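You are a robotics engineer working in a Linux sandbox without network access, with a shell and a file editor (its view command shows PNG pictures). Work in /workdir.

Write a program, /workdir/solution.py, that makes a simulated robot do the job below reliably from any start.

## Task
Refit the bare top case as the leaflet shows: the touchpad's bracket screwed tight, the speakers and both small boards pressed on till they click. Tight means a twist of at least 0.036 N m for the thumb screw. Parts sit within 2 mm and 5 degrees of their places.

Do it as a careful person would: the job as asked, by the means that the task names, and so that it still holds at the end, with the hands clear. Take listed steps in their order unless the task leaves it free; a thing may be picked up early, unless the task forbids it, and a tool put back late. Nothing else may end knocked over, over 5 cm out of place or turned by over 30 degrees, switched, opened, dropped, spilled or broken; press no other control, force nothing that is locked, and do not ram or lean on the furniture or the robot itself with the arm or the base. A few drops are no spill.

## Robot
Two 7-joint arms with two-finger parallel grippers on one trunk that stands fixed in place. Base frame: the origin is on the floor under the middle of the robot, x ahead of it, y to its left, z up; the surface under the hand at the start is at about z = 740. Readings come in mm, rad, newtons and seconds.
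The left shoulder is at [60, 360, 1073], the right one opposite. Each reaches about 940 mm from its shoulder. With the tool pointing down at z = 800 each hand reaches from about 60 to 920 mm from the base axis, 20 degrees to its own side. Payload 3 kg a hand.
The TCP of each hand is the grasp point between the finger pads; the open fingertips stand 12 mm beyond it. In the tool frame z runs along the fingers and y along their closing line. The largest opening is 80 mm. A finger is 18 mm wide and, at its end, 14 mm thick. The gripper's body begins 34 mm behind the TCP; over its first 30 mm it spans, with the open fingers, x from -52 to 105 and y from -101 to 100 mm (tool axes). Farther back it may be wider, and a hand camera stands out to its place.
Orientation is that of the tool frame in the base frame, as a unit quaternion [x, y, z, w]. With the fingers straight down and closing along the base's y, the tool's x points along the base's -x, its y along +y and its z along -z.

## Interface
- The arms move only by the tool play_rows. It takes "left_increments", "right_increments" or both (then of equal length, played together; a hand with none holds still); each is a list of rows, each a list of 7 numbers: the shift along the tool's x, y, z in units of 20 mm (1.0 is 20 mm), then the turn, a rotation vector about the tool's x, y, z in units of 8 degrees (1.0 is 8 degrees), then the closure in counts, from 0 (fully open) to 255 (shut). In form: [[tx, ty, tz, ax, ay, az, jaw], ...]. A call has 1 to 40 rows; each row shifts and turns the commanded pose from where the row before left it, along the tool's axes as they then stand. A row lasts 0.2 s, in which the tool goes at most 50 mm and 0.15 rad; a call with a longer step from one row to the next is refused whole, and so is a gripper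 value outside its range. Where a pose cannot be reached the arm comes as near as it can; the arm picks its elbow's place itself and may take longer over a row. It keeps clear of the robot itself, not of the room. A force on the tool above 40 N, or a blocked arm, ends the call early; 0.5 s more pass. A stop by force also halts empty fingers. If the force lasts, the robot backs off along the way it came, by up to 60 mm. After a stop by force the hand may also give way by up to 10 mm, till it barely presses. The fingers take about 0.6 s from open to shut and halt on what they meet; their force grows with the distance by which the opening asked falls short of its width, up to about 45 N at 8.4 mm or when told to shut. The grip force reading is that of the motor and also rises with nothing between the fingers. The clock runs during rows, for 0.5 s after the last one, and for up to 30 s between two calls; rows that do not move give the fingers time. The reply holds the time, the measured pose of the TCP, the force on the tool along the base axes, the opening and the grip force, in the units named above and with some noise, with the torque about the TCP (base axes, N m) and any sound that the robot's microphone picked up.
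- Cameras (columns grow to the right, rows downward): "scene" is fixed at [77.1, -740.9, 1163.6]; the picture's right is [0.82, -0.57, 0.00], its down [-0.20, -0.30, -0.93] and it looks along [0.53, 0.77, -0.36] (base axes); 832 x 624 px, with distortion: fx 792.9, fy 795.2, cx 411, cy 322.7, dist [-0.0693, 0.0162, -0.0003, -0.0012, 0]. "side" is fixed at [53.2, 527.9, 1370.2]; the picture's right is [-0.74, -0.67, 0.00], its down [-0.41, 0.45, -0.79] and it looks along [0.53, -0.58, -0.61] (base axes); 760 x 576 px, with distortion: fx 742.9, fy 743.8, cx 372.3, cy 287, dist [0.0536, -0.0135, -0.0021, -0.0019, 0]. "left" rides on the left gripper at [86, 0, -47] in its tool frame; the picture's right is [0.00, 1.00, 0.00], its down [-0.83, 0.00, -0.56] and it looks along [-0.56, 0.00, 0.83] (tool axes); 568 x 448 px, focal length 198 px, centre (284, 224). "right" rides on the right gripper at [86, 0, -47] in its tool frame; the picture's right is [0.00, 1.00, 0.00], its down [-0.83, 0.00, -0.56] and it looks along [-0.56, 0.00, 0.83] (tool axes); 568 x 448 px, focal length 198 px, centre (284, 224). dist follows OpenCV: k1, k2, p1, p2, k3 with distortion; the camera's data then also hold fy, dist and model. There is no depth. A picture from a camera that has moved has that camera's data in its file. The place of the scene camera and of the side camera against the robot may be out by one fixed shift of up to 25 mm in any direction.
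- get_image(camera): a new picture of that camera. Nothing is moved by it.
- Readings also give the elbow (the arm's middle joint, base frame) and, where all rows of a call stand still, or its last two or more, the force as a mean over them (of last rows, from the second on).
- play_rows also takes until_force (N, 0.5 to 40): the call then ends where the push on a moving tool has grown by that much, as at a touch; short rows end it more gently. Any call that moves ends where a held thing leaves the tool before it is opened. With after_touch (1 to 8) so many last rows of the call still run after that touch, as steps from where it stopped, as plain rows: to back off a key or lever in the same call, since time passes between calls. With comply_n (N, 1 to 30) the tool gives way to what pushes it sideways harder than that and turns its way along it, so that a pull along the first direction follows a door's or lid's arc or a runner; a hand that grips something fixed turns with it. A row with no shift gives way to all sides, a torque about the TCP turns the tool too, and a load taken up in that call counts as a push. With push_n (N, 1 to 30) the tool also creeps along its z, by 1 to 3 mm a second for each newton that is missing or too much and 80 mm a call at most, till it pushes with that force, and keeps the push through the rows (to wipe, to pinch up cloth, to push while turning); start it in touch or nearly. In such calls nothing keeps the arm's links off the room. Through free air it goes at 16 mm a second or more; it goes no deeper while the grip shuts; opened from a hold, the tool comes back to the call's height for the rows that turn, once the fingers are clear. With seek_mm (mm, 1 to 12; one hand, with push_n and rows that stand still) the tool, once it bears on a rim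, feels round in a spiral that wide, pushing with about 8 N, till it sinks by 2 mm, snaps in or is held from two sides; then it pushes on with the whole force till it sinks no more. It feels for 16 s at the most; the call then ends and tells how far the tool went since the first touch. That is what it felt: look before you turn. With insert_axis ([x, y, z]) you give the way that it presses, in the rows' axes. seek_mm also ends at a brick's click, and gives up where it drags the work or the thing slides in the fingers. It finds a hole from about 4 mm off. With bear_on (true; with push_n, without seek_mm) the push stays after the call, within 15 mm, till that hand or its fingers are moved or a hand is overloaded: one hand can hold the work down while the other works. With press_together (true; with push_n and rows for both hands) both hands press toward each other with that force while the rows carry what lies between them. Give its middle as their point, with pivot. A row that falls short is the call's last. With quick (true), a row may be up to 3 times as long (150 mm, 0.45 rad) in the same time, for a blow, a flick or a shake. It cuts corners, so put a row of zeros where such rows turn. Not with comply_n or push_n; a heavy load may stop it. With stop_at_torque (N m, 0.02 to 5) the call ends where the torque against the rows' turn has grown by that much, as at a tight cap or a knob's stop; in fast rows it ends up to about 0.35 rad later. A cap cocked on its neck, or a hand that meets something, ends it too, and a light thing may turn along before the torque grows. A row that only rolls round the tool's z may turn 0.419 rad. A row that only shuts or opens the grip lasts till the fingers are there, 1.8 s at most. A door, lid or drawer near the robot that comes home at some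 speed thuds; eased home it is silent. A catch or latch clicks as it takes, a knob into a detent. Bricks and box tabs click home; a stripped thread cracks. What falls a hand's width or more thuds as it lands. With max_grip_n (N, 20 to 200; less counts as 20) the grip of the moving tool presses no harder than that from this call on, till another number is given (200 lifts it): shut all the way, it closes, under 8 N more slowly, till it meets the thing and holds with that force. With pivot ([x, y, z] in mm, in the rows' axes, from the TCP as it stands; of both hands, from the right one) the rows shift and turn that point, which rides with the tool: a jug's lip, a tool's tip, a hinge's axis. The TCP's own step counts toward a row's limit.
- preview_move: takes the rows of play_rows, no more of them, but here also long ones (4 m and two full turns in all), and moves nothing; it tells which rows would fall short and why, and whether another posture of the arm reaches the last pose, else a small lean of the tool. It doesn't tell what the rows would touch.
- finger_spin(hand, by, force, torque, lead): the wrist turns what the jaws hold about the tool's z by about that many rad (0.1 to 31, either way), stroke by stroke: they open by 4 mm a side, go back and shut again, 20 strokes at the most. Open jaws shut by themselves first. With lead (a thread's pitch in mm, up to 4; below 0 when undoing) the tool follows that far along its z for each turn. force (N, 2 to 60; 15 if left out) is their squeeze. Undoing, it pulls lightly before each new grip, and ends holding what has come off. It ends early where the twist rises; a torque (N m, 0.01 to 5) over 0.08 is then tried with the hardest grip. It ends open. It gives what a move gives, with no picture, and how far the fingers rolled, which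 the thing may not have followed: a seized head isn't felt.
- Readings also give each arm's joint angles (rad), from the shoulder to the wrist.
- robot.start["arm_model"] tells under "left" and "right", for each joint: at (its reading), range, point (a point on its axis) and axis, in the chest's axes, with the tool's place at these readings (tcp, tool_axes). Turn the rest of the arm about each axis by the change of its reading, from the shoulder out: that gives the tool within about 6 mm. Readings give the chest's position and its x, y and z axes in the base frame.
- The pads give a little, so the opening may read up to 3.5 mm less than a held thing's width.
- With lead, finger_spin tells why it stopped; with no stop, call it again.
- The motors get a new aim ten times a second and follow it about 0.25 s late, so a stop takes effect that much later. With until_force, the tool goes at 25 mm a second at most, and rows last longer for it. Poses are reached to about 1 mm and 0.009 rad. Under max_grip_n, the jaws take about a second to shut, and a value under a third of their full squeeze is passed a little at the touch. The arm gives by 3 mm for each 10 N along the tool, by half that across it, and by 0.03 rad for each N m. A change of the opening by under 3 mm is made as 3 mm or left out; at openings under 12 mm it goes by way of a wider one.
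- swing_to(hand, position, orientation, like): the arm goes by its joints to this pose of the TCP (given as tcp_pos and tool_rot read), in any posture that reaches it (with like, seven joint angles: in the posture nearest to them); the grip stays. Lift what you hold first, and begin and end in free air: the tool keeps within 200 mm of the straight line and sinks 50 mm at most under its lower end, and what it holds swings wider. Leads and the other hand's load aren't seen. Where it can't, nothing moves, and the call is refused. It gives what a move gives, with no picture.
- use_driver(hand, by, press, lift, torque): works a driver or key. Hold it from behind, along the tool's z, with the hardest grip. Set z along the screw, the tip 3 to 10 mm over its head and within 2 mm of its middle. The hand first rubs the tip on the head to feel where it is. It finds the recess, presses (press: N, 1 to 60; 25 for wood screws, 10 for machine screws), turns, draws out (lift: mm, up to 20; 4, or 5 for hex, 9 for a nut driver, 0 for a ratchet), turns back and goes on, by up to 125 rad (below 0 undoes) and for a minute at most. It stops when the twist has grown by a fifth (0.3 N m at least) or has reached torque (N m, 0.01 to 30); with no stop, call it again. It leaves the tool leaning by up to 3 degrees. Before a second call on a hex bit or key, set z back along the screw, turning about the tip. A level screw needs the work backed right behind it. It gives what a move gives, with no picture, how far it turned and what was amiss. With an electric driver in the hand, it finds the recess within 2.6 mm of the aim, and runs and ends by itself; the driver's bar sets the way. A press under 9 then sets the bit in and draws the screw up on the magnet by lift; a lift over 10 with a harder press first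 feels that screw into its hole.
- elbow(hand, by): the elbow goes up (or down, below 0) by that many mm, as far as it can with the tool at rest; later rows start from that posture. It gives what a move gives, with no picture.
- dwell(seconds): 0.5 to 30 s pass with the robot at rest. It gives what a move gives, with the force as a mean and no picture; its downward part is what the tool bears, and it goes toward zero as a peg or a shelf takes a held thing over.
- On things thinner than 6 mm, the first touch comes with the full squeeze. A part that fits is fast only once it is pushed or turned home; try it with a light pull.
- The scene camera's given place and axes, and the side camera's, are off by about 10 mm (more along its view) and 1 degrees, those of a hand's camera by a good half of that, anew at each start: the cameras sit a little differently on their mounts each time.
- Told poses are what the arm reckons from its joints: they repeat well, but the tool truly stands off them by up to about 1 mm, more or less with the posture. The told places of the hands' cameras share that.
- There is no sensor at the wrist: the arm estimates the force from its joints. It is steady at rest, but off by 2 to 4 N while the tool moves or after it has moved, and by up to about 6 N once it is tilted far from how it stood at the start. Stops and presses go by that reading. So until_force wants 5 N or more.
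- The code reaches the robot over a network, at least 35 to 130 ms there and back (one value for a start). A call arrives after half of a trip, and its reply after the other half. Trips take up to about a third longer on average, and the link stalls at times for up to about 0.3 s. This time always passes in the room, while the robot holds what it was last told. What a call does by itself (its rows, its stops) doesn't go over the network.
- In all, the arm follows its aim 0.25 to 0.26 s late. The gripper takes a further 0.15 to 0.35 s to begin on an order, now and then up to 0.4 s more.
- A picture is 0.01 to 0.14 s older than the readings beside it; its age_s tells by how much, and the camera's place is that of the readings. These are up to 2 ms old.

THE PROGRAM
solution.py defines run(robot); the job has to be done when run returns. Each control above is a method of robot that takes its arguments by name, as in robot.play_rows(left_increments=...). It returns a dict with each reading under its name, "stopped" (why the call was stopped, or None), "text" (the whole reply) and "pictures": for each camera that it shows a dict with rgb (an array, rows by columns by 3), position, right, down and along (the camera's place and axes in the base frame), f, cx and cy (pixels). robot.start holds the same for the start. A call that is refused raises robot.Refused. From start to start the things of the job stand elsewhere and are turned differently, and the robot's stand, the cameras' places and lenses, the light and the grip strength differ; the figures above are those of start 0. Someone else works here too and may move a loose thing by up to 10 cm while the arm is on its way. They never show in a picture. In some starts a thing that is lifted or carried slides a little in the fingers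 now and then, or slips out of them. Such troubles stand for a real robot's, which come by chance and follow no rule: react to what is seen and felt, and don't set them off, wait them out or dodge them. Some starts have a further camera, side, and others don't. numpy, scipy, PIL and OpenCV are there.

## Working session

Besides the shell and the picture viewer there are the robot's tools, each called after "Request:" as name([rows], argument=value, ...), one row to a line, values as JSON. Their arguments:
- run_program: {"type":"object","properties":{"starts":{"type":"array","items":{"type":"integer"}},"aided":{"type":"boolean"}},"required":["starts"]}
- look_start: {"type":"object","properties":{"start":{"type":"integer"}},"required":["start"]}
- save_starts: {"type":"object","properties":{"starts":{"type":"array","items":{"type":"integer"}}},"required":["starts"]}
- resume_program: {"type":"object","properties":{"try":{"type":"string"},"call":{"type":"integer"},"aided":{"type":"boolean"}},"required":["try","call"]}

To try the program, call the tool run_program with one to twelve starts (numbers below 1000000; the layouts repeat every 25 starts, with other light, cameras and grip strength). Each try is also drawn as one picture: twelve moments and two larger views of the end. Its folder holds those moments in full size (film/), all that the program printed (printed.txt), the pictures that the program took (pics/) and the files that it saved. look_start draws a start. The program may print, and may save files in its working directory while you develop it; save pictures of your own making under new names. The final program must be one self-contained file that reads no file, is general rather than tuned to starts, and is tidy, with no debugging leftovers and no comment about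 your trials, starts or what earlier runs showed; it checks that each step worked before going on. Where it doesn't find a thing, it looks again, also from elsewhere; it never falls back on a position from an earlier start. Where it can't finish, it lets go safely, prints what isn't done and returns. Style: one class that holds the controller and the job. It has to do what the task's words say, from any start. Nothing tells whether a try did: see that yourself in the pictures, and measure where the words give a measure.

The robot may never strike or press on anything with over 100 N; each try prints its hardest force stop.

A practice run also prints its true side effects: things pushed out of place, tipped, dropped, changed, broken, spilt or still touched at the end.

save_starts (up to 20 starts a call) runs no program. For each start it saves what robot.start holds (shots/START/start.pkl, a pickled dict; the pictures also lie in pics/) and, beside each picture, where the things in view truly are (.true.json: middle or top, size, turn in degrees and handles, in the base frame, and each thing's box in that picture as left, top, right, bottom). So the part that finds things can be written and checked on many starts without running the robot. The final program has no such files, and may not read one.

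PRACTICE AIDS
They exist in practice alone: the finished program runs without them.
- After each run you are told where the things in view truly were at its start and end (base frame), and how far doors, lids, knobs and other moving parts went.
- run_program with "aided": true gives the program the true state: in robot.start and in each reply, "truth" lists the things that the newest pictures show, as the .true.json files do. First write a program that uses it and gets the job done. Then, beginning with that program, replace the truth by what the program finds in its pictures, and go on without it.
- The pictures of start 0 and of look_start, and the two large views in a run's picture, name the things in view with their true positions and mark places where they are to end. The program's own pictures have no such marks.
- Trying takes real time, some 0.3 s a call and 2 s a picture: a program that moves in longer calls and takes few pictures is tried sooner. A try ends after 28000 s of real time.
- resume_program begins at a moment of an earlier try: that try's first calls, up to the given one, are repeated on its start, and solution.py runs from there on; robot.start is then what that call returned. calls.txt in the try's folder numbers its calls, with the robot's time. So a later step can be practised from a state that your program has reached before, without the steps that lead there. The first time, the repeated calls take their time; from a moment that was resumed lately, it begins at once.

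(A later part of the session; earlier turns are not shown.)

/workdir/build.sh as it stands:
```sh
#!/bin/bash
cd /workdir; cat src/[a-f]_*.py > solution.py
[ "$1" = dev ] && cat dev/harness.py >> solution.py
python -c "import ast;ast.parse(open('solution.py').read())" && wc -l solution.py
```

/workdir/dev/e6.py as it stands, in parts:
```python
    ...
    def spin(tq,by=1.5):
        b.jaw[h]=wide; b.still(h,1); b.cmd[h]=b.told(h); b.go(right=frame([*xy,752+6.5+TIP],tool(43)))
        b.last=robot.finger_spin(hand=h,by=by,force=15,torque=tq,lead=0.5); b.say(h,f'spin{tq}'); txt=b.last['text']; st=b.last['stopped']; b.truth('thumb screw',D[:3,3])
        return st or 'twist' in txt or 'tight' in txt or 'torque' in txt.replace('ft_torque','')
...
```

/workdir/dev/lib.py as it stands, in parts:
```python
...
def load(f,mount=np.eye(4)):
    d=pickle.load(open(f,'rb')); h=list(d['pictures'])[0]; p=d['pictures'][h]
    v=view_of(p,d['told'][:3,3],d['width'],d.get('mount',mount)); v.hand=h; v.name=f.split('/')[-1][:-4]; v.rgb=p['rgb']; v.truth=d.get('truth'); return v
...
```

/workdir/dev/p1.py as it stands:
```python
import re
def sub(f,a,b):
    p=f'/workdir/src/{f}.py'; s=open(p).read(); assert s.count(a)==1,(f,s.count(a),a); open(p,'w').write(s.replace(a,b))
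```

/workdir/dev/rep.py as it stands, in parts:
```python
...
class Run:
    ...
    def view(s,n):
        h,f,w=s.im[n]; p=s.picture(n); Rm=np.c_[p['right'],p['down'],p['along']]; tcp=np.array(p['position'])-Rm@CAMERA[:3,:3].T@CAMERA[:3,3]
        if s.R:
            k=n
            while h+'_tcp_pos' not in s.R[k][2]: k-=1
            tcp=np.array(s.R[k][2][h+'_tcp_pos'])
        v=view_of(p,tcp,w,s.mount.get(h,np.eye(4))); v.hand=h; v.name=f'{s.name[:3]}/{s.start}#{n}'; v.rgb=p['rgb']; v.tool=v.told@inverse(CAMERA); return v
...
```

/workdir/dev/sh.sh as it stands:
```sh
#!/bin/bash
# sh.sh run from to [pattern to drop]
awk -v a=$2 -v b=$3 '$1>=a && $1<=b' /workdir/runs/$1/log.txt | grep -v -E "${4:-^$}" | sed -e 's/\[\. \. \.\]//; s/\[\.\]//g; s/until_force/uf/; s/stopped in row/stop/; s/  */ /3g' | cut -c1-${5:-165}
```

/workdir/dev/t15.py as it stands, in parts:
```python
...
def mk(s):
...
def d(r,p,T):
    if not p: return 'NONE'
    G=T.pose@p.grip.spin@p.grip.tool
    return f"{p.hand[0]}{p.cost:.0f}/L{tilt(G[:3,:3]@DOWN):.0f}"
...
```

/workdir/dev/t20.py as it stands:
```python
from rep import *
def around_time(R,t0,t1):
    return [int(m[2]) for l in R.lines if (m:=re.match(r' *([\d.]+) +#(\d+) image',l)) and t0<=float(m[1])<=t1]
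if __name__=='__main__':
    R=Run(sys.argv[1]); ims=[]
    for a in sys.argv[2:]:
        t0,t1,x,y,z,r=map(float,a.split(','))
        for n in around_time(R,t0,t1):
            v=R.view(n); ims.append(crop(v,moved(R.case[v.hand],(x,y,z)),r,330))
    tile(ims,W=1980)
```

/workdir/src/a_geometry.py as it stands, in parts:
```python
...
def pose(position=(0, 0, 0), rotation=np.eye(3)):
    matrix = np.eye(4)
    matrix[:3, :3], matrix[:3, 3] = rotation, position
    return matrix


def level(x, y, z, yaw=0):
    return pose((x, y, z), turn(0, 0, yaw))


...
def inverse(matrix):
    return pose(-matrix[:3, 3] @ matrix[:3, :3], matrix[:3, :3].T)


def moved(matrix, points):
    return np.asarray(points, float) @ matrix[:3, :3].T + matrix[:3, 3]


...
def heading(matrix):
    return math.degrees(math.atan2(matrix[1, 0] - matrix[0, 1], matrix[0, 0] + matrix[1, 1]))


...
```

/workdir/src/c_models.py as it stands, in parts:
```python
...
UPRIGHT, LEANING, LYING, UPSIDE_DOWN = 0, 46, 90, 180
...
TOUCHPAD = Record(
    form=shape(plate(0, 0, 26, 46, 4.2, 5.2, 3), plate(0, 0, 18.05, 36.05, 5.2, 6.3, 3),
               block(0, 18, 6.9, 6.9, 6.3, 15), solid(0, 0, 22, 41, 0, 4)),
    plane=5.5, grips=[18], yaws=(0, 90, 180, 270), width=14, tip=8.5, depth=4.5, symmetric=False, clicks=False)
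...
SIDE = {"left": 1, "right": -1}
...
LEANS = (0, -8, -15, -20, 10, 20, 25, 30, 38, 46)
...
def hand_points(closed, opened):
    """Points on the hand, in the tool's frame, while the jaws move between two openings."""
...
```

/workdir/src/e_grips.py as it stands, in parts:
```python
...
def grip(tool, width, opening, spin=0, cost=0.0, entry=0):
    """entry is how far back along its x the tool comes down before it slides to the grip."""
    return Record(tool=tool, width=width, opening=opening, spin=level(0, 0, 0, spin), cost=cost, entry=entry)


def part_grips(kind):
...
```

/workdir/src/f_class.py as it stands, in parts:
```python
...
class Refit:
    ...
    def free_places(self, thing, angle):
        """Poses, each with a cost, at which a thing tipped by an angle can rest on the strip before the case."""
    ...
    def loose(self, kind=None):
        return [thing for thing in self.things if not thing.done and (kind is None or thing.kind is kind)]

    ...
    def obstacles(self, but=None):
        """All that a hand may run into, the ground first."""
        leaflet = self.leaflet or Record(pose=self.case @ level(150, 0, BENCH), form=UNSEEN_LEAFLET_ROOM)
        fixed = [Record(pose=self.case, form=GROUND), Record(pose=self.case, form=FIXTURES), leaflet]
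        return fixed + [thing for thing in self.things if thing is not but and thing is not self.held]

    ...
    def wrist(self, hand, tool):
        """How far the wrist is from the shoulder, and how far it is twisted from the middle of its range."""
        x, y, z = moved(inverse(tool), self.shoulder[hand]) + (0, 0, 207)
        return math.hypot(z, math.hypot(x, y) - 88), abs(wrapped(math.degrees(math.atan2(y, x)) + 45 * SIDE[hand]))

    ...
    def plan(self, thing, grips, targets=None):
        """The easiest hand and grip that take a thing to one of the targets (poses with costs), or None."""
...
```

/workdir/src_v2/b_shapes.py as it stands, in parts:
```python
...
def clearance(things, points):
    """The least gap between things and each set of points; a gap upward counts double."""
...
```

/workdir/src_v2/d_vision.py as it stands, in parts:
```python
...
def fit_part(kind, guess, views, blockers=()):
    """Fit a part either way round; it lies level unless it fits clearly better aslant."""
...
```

```bash
cd /workdir; grep -E "LEAFLET|find_part touchpad|fit_part touchpad|plan touchpad" runs/017_start147/log.txt | cut -c1-170 | head -16; grep -n -B22 -A3 "press_home !!" runs/017_start144/log.txt | cut -d- -f2- | cut -c1-200; cd dev; python t20.py 017_start147 100,150,101,18,5,75
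```

```text
  57.5    fit LEAFLET <179.0 61.1 -12.2 y-1.0 t0.1> [22] [6] [5] -> [<175.9 60.9 -8.9 y-1.2 t0.1> 0.74] 
  57.5    fit LEAFLET <161.0 -7.9 -12.3 y-8.0 t0.1> [22] [6] [5] -> [<163.6 -6.0 -11.9 y-8.7 t0.1> 0.31] 
  57.5    fit LEAFLET <161.0 31.1 -12.3 y-7.0 t0.1> [22] [6] [5] -> [<164.2 31.6 -11.0 y-9.1 t0.1> 0.33] 
  57.5    fit LEAFLET <161.0 40.1 -12.3 y-7.0 t0.1> [22] [6] [5] -> [<165.9 42.1 -11.7 y-9.1 t0.1> 0.32] 
  57.5    fit LEAFLET <158.0 -31.9 -12.4 y-8.0 t0.1> [22] [6] [5] -> [<160.4 -29.2 -11.6 y-8.6 t0.1> 0.30] 
  57.5    fit LEAFLET <161.1 -127.9 -12.5 y-8.0 t0.1> [22] [6] [5] -> [<162.2 -127.3 -11.1 y-8.4 t0.1> 0.28] 
  57.5    fit LEAFLET <158.1 -157.9 -12.5 y-8.0 t0.1> [22] [6] [5] -> [<162.6 -164.0 -11.6 y-8.8 t0.1> 0.33] 
  57.5    fit LEAFLET <161.0 -109.9 -12.4 y-8.0 t0.1> [22] [6] [5] -> [<160.2 -108.4 -11.5 y-8.1 t0.1> 0.25] 
  57.5   find_part touchpad [22] [ 454.9   944.9  -449.74  490.26] 751.99 [bracket<-44.9 249.8 4.5 y-3.0 t0.1>] -> [<99.1 18.1 2.6 y-49.9 t10.4> 0.69] (7s)
 217.5   plan touchpad<99.1 18.1 2.6 y-49.9 t10.4> [40] [[<-50.1 0.0 -3.8 y0.0 t0.0> 0]] -> None 
 230.6     fit_part touchpad <99.1 18.1 2.6 y-49.9 t10.4> [. .] [10] -> [<99.0 18.0 2.4 y-50.1 t10.7> 0.83] 
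 230.6   plan touchpad<99.0 18.0 2.4 y-50.1 t10.7> [40] [[<-50.1 0.0 -3.8 y0.0 t0.0> 0]] -> None 
 230.6    plan touchpad<99.0 18.0 2.4 y-50.1 t10.7> [40] [26] -> None 
 230.6   plan touchpad<99.0 18.0 2.4 y-50.1 t10.7> [40] [[<-50.1 0.0 -3.8 y0.0 t0.0> 0]] -> None 
 240.0     fit_part touchpad <99.0 18.0 2.4 y-50.1 t10.7> [. .] [10] -> [<99.1 18.1 2.4 y-50.1 t10.8> 0.81] 
 240.0   plan touchpad<99.1 18.1 2.4 y-50.1 t10.8> [40] [[<-50.1 0.0 -3.8 y0.0 t0.0> 0]] -> None 
1031.1      fit bar <44.9 1.2 26.9 y0.5 t0.2> [.] [0.1  3.39 3.39 5.   0.23 0.23] [7] -> [<44.9 2.6 29.7 y0.5 t0.2> 0.65] 
1031.1     refit_case [.]
1031.1      fit CASE <774.9 119.9 752.0 y-0.1 t0.1> -> [<0.6 0.6 -0.1 y0.2 t0.0> 0.94] 
1031.1     #495 l 3 <46.4 23.5 25.2 y-89.6 t7.9> w 14.9 F [0.3, 0.4, 1.6]  
1032.5     #496 image left
1032.5     refit_grip .
1032.5      fit bar <46.6 -0.2 12.1 y0.3 t0.2> [.] [0.1  0.41 0.83 0.2  0.2  0.2 ] [4] -> [<46.6 -0.2 12.2 y0.3 t0.2> 0.63] 
1032.5      fit bar <46.6 -0.2 12.1 y0.3 t0.2> [.] [0.1  3.38 3.38 5.   0.23 0.23] [7] -> [<46.6 -0.1 12.2 y0.3 t0.2> 0.63] 
1032.5     refit_case [.]
1032.5      fit CASE <775.6 120.5 751.9 y0.0 t0.1> -> [<-0.0 0.1 0.3 y-0.0 t0.0> 0.87] 
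1032.5     settle left <45.9 23.7 25.1 y-89.9 t7.8> 84.80
1032.5      #497 l 1 <46.5 23.4 25.1 y-89.6 t7.9> w 14.9 F [0.3, 0.4, 1.5]  
1033.5      #498 l 1 <45.1 23.6 25.0 y-90.1 t7.9> w 14.9 F [0.8, 0.4, 1.0]  
1034.3      #499 l 1 <46.2 23.5 24.6 y-90.1 t7.9> w 14.9 F [0.3, 0.5, 0.9]  
1035.1    #500 l 7 <46.1 24.8 21.2 y-90.1 t7.8> w 14.9 F [0.2, 3.2, 1.7] until_force=6 stopped in row 5 (left hand): FORCE
1036.7    height_over <46.0 0.0 1.0 y0.0 t0.0> -> 7.16 
1036.7    push left 10
1036.7     #501 l 8 <46.6 24.9 16.3 y-89.9 t7.8> w 14.9 F [1.2, 4.6, 0.6] push_n=10 
1038.9    height_over <46.0 0.0 1.0 y0.0 t0.0> -> 2.26 
1038.9    push left 10
1038.9     #502 l 8 <44.7 24.9 16.4 y-88.9 t8.1> w 14.9 F [2.6, 2.3, 1.0] push_n=10 seek_mm=2.5 stopped in row 8 (left hand): it sank and bears again, or is held from two sides; the commanded pose is 
1043.1    height_over <46.0 0.0 1.0 y0.0 t0.0> -> 2.46 
1010:1043.1   press_home !! RuntimeError('it does not go down onto its seat')
1043.1  install !! RuntimeError('it does not go down onto its seat')
1043.1  lift left
1043.1   #503 l 4 <44.4 25.0 28.3 y-88.8 t8.1> w 14.9 F [1.5, 0.7, -0.1] until_force=15 
```

View /workdir/runs/017_start147/film.png

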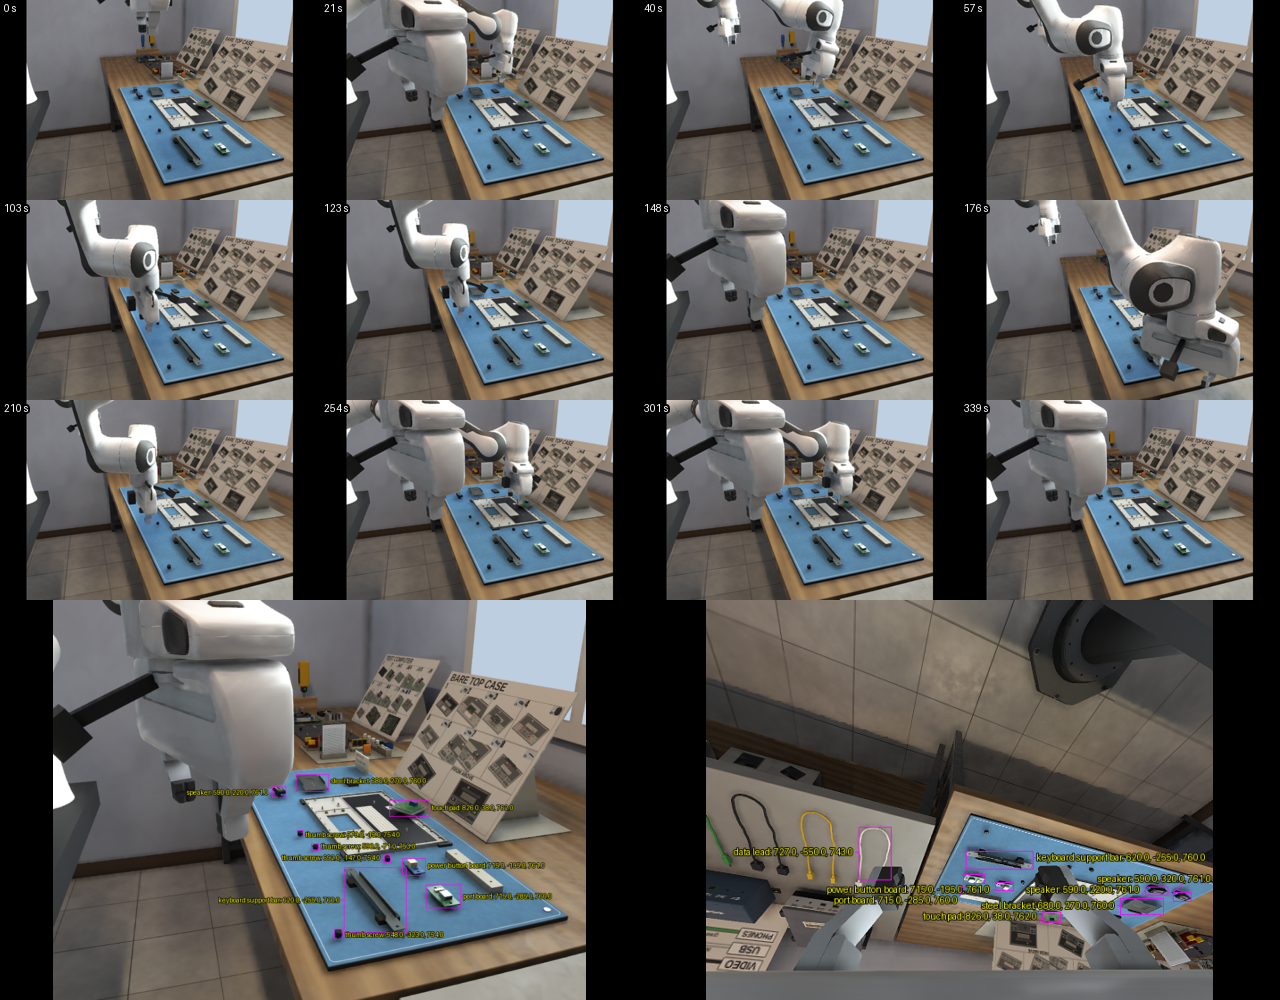

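```bash
cd /workdir/dev; cat > t28.py <<'E'
from t15 import *
from rep import Run
R=Run('017_start147'); r=mk(22); r.case=R.case['left']; r.leaflet.pose=r.case@level(175.9,60.9,-8.9,-1.2); P=r.loose(TOUCHPAD)[0]
ns=[n for n in R.im][-2:]; V=[R.view(n) for n in ns]
P.pose,s=fit_part(TOUCHPAD,r.case@level(99,18,2.5,-50),V); P.pose,s=fit_part(TOUCHPAD,P.pose,V); print((inverse(r.case)@P.pose),s)
pickle.dump((r.case,P.pose),open('tp22.pkl','wb'))
obs=r.obstacles(P)
for (along,yaw,lean),g in zip(product(TOUCHPAD.grips,TOUCHPAD.yaws,LEANS),part_grips(TOUCHPAD)):
    T=P.pose@g.tool; pts=moved(T,hand_points(14,22))
    print(yaw,lean,[np.round(r.wrist(h,T)) for h in SIDE],[round(float(clearance([o],pts))) for o in obs[:3]])
E
python t28.py
```

```text
[[ 0.63  0.75  0.19 98.94]
 [-0.77  0.64 -0.   18.39]
 [-0.12 -0.15  0.98  2.23]
 [ 0.    0.    0.    1.  ]] 0.8162478731148585
0 0 [array([795.,  16.]), array([833., 122.])] [15, 12, -9]
0 -8 [array([770.,  15.]), array([827., 123.])] [19, 12, -7]
0 -15 [array([749.,  13.]), array([822., 124.])] [18, 12, -10]
0 -20 [array([735.,  12.]), array([819., 125.])] [18, 12, -6]
0 10 [array([828.,  16.]), array([843., 120.])] [16, 12, -11]
0 20 [array([862.,  16.]), array([853., 119.])] [17, 12, -10]
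0 25 [array([879.,  15.]), array([858., 119.])] [17, 12, -11]
0 30 [array([897.,  15.]), array([864., 119.])] [17, 12, -10]
0 38 [array([925.,  13.]), array([873., 119.])] [17, 12, -10]
0 46 [array([952.,  11.]), array([882., 119.])] [17, 12, -10]
90 0 [array([795., 106.]), array([833.,  32.])] [16, 12, -6]
90 -8 [array([781., 107.]), array([806.,  31.])] [19, 12, -9]
90 -15 [array([769., 109.]), array([783.,  30.])] [18, 12, -6]
90 -20 [array([761., 110.]), array([767.,  30.])] [18, 12, -2]
90 10 [array([813., 105.]), array([870.,  32.])] [17, 12, -10]
90 20 [array([833., 104.]), array([908.,  31.])] [17, 12, -8]
90 25 [array([843., 104.]), array([928.,  31.])] [17, 12, -10]
90 30 [array([854., 105.]), array([948.,  31.])] [17, 12, -10]
90 38 [array([870., 106.]), array([979.,  30.])] [17, 12, -10]
90 46 [array([887., 107.]), array([1009.,   29.])] [17, 12, -11]
180 0 [array([795., 164.]), array([833.,  58.])] [15, 12, -9]
180 -8 [array([821., 164.]), array([841.,  60.])] [16, 12, -9]
180 -15 [array([845., 164.]), array([847.,  60.])] [16, 12, -10]
180 -20 [array([863., 164.]), array([853.,  61.])] [17, 12, -10]
180 10 [array([764., 166.]), array([825.,  57.])] [19, 12, -8]
180 20 [array([736., 168.]), array([819.,  55.])] [18, 12, -6]
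180 25 [array([723., 169.]), array([816.,  54.])] [18, 12, -5]
180 30 [array([711., 171.]), array([813.,  52.])] [18, 12, -3]
180 38 [array([694., 175.]), array([810.,  50.])] [18, 12, 2]
180 46 [array([681., 180.]), array([808.,  48.])] [17, 12, 3]
270 0 [array([795.,  74.]), array([833., 148.])] [16, 12, -7]
270 -8 [array([810.,  75.]), array([863., 148.])] [17, 12, -10]
270 -15 [array([823.,  76.]), array([889., 148.])] [17, 12, -10]
270 -20 [array([834.,  76.]), array([909., 149.])] [17, 12, -9]
270 10 [array([777.,  73.]), array([799., 149.])] [18, 12, -10]
270 20 [array([762.,  70.]), array([768., 150.])] [18, 12, -2]
270 25 [array([755.,  68.]), array([754., 151.])] [17, 12, 2]
270 30 [array([748.,  67.]), array([741., 152.])] [17, 12, 5]
270 38 [array([738.,  63.]), array([723., 154.])] [17, 12, 7]
270 46 [array([731.,  59.]), array([710., 158.])] [17, 12, 13]
```

```bash
cd /workdir/dev; cat > p2.py <<'E'
from p1 import sub
G='e_grips'; F='f_class'
sub(G,"# A grip is the tool's pose in a thing's frame, once that frame is spun about its z as symmetry allows.",
"# A grip is the tool's pose in a thing's frame, once that frame is spun about its z: as symmetry allows,\n# or as the closing jaws will turn the thing.")
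sub(G,'''def grip(tool, width, opening, spin=0, cost=0.0, entry=0):''','''def grip(tool, width, opening, spin=np.eye(4), cost=0.0, entry=0):''')
sub(G,"spin=level(0, 0, 0, spin), cost","spin=spin, cost")
sub(G,'''def part_grips(kind):
    grips = []
    for along, yaw, lean in product(kind.grips, kind.yaws, LEANS):''','''def part_grips(kind, skews=(0,)):
    grips = []
    for along, yaw, lean, skew in product(kind.grips, kind.yaws, LEANS, skews):''')
sub(G,'''        grips.append(grip(tool, kind.width, kind.width + 8, cost=abs(along - kind.grips[0]) / 20))''',
'''        spin, cost = level(0, along, 0, skew) @ level(0, -along, 0), abs(along - kind.grips[0]) / 20 + abs(skew) / 5
        grips.append(grip(tool, kind.width, kind.width + (14 if skew else 8), spin, cost))''')
sub(G,"9.6, 14, spin) for spin","9.6, 14, level(0, 0, 0, spin)) for spin")
sub(G,"9.6, 16, spin, cost)","9.6, 16, level(0, 0, 0, spin), cost)")
sub(G,"2.3, 12, spin) for spin","2.3, 12, level(0, 0, 0, spin)) for spin")
sub(F,"ways = [(part_grips(thing.kind), UPRIGHT)]","ways = [(part_grips(thing.kind, skews), UPRIGHT) for skews in ([0], (-12, 12, -24, 24))]")
E
python p2.py; cat > t28.py <<'E'
from t15 import *
r=mk(22); P=r.loose(TOUCHPAD)[0]; r.case,P.pose=pickle.load(open('tp22.pkl','rb')); r.leaflet.pose=r.case@level(175.9,60.9,-8.9,-1.2)
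p=r.plan(P,part_grips(TOUCHPAD,(-12,12,-24,24)),r.free_places(P,0)); T=P.pose@p.grip.spin@p.grip.tool
print(d(r,p,P),heading(p.grip.spin),r.wrist(p.hand,T),clearance(r.obstacles(P),moved(T,hand_points(14,28))),p.target)
E
python t28.py; cd ..; dev/sh.sh 017_start144 1020 1070 'fit |refit|image|settle|recog' 130
```

```text
l20/L22 12.0 (703.5864189979249, 156.92095499174172) 6.471123001984893 [[  1.    -0.     0.   574.05]
 [  0.     1.     0.    78.52]
 [ -0.    -0.     1.   748.66]
 [  0.     0.     0.     1.  ]]
1020.9    confirm bar<-103.8 -274.3 3.5 y2.3 t0.1> .
1020.9    come_down left <-104.8 -249.7 19.1 y-87.8 t7.8>
1020.9      #488 l 3 <-104.6 -249.4 29.6 y-87.8 t8.0> w 24.6 F [1.0, 1.0, 1.4] 
1022.2     #489 l 5 <-104.6 -249.1 18.9 y-87.8 t8.0> w 24.6 F [1.1, 0.4, 0.7] uf=6 
1023.8    #490 l 3 <-105.2 -249.3 19.2 y-87.8 t7.8> w 14.9 F [1.7, 0.4, 1.0] max_grip_n=200 
1025.5    lift left
1025.5     #491 l 4 <-105.1 -249.4 31.4 y-87.8 t7.8> w 14.9 F [1.2, 0.9, -0.9] uf=15 
1026.9     #492 l 2 <-105.1 -249.7 44.6 y-87.8 t7.8> w 14.9 F [1.5, 0.3, -0.8] 
1027.9   press_home <46.0 0.0 1.0 y0.0 t0.0>
1027.9    line_up <46.0 0.0 1.0 y0.0 t0.0>
1027.9     #493 l 13 <44.6 26.2 42.8 y-89.6 t7.9> w 14.9 F [0.7, 1.3, 0.3] 
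1031.1     #495 l 3 <46.4 23.5 25.2 y-89.6 t7.9> w 14.9 F [0.3, 0.4, 1.6] 
1032.5      #497 l 1 <46.5 23.4 25.1 y-89.6 t7.9> w 14.9 F [0.3, 0.4, 1.5] 
1033.5      #498 l 1 <45.1 23.6 25.0 y-90.1 t7.9> w 14.9 F [0.8, 0.4, 1.0] 
1034.3      #499 l 1 <46.2 23.5 24.6 y-90.1 t7.9> w 14.9 F [0.3, 0.5, 0.9] 
1035.1    #500 l 7 <46.1 24.8 21.2 y-90.1 t7.8> w 14.9 F [0.2, 3.2, 1.7] uf=6 stop 5 (left hand): FORCE
1036.7    height_over <46.0 0.0 1.0 y0.0 t0.0> -> 7.16 
1036.7    push left 10
1036.7     #501 l 8 <46.6 24.9 16.3 y-89.9 t7.8> w 14.9 F [1.2, 4.6, 0.6] push_n=10 
1038.9    height_over <46.0 0.0 1.0 y0.0 t0.0> -> 2.26 
1038.9    push left 10
1038.9     #502 l 8 <44.7 24.9 16.4 y-88.9 t8.1> w 14.9 F [2.6, 2.3, 1.0] push_n=10 seek_mm=2.5 stop 8 (left hand): it sank and be
1043.1    height_over <46.0 0.0 1.0 y0.0 t0.0> -> 2.46 
1043.1   press_home !! RuntimeError('it does not go down onto its seat')
1043.1  install !! RuntimeError('it does not go down onto its seat')
1043.1  lift left
1043.1   #503 l 4 <44.4 25.0 28.3 y-88.8 t8.1> w 14.9 F [1.5, 0.7, -0.1] uf=15 
1044.6   #504 l 2 <44.6 25.3 40.8 y-88.8 t8.1> w 14.9 F [0.5, 0.6, 0.4] 
1045.6  put_down 
1045.6   #505 l 23 <45.1 25.1 16.3 y-88.9 t7.9> w 14.9 F [1.9, 0.8, 2.1] uf=6 stop 13 (left hand): FORCE
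1048.8   release 
1048.8    #506 l 3 <45.1 25.1 16.4 y-88.9 t7.9> w 17.8 F [0.9, 0.9, 1.6] 
1050.5    #507 l 3 <45.0 25.2 16.4 y-88.9 t7.9> w 23.8 F [1.0, 0.9, 1.5] 
1052.2    #508 l 4 <45.2 24.5 41.3 y-88.9 t7.9> w 23.8 F [0.8, 1.4, 0.1] 
1053.6  install bar <46.0 0.0 1.0 y0.0 t0.0>
1053.6   make_room bar<45.7 1.4 3.3 y1.0 t0.8> <46.0 0.0 1.0 y0.0 t0.0>
1053.6   plan bar<45.7 1.4 3.3 y1.0 t0.8> [100] [[<46.0 0.0 1.0 y0.0 t0.0> 0]] -> plan(left c7.4 w16 <46.0 0.0 1.0 y0.0 t0.0>) 
1053.6   examine bar<45.7 1.4 3.3 y1.0 t0.8> left
1053.6    #509 l 11 <3.8 -14.5 44.1 y-159.9 t0.2> w 79.9 F [1.0, 1.3, 0.8] 
1056.5    #511 l 15 <23.4 40.2 43.5 y-59.7 t0.1> w 79.9 F [1.5, 0.4, -0.3] 
1060.3     fit_part bar <45.7 1.4 3.3 y1.0 t0.8> [. .] [10] -> [<44.4 -0.0 1.3 y0.3 t0.1> 0.64] 
1060.3     find_part bar [. .] [4] 752.15 [10] -> [<44.4 -0.0 1.3 y0.3 t0.1> 0.64] 
1060.3   sits bar<44.4 -0.0 1.3 y0.3 t0.1> <46.0 0.0 1.0 y0.0 t0.0> -> True 
1060.3   sits bar<44.4 -0.0 1.3 y0.3 t0.1> <46.0 0.0 1.0 y0.0 t0.0> -> True 
1060.3  install -> True 
1060.3 persist -> True 
1060.3 persist clearing the hands f
1060.3  #513 l 14 <-376.7 307.4 226.9 y-19.9 t0.2> w 79.9 F [0.6, -0.2, 0.2] 
1065.0  #514 r 1 <-376.5 -549.4 227.5 y20.0 t0.2> w 79.9 F [-0.9, 0.0, 0.5] 
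1065.8 persist -> True 
```

```bash
cd /workdir; ./build.sh dev
```

```text
1546 solution.py
```

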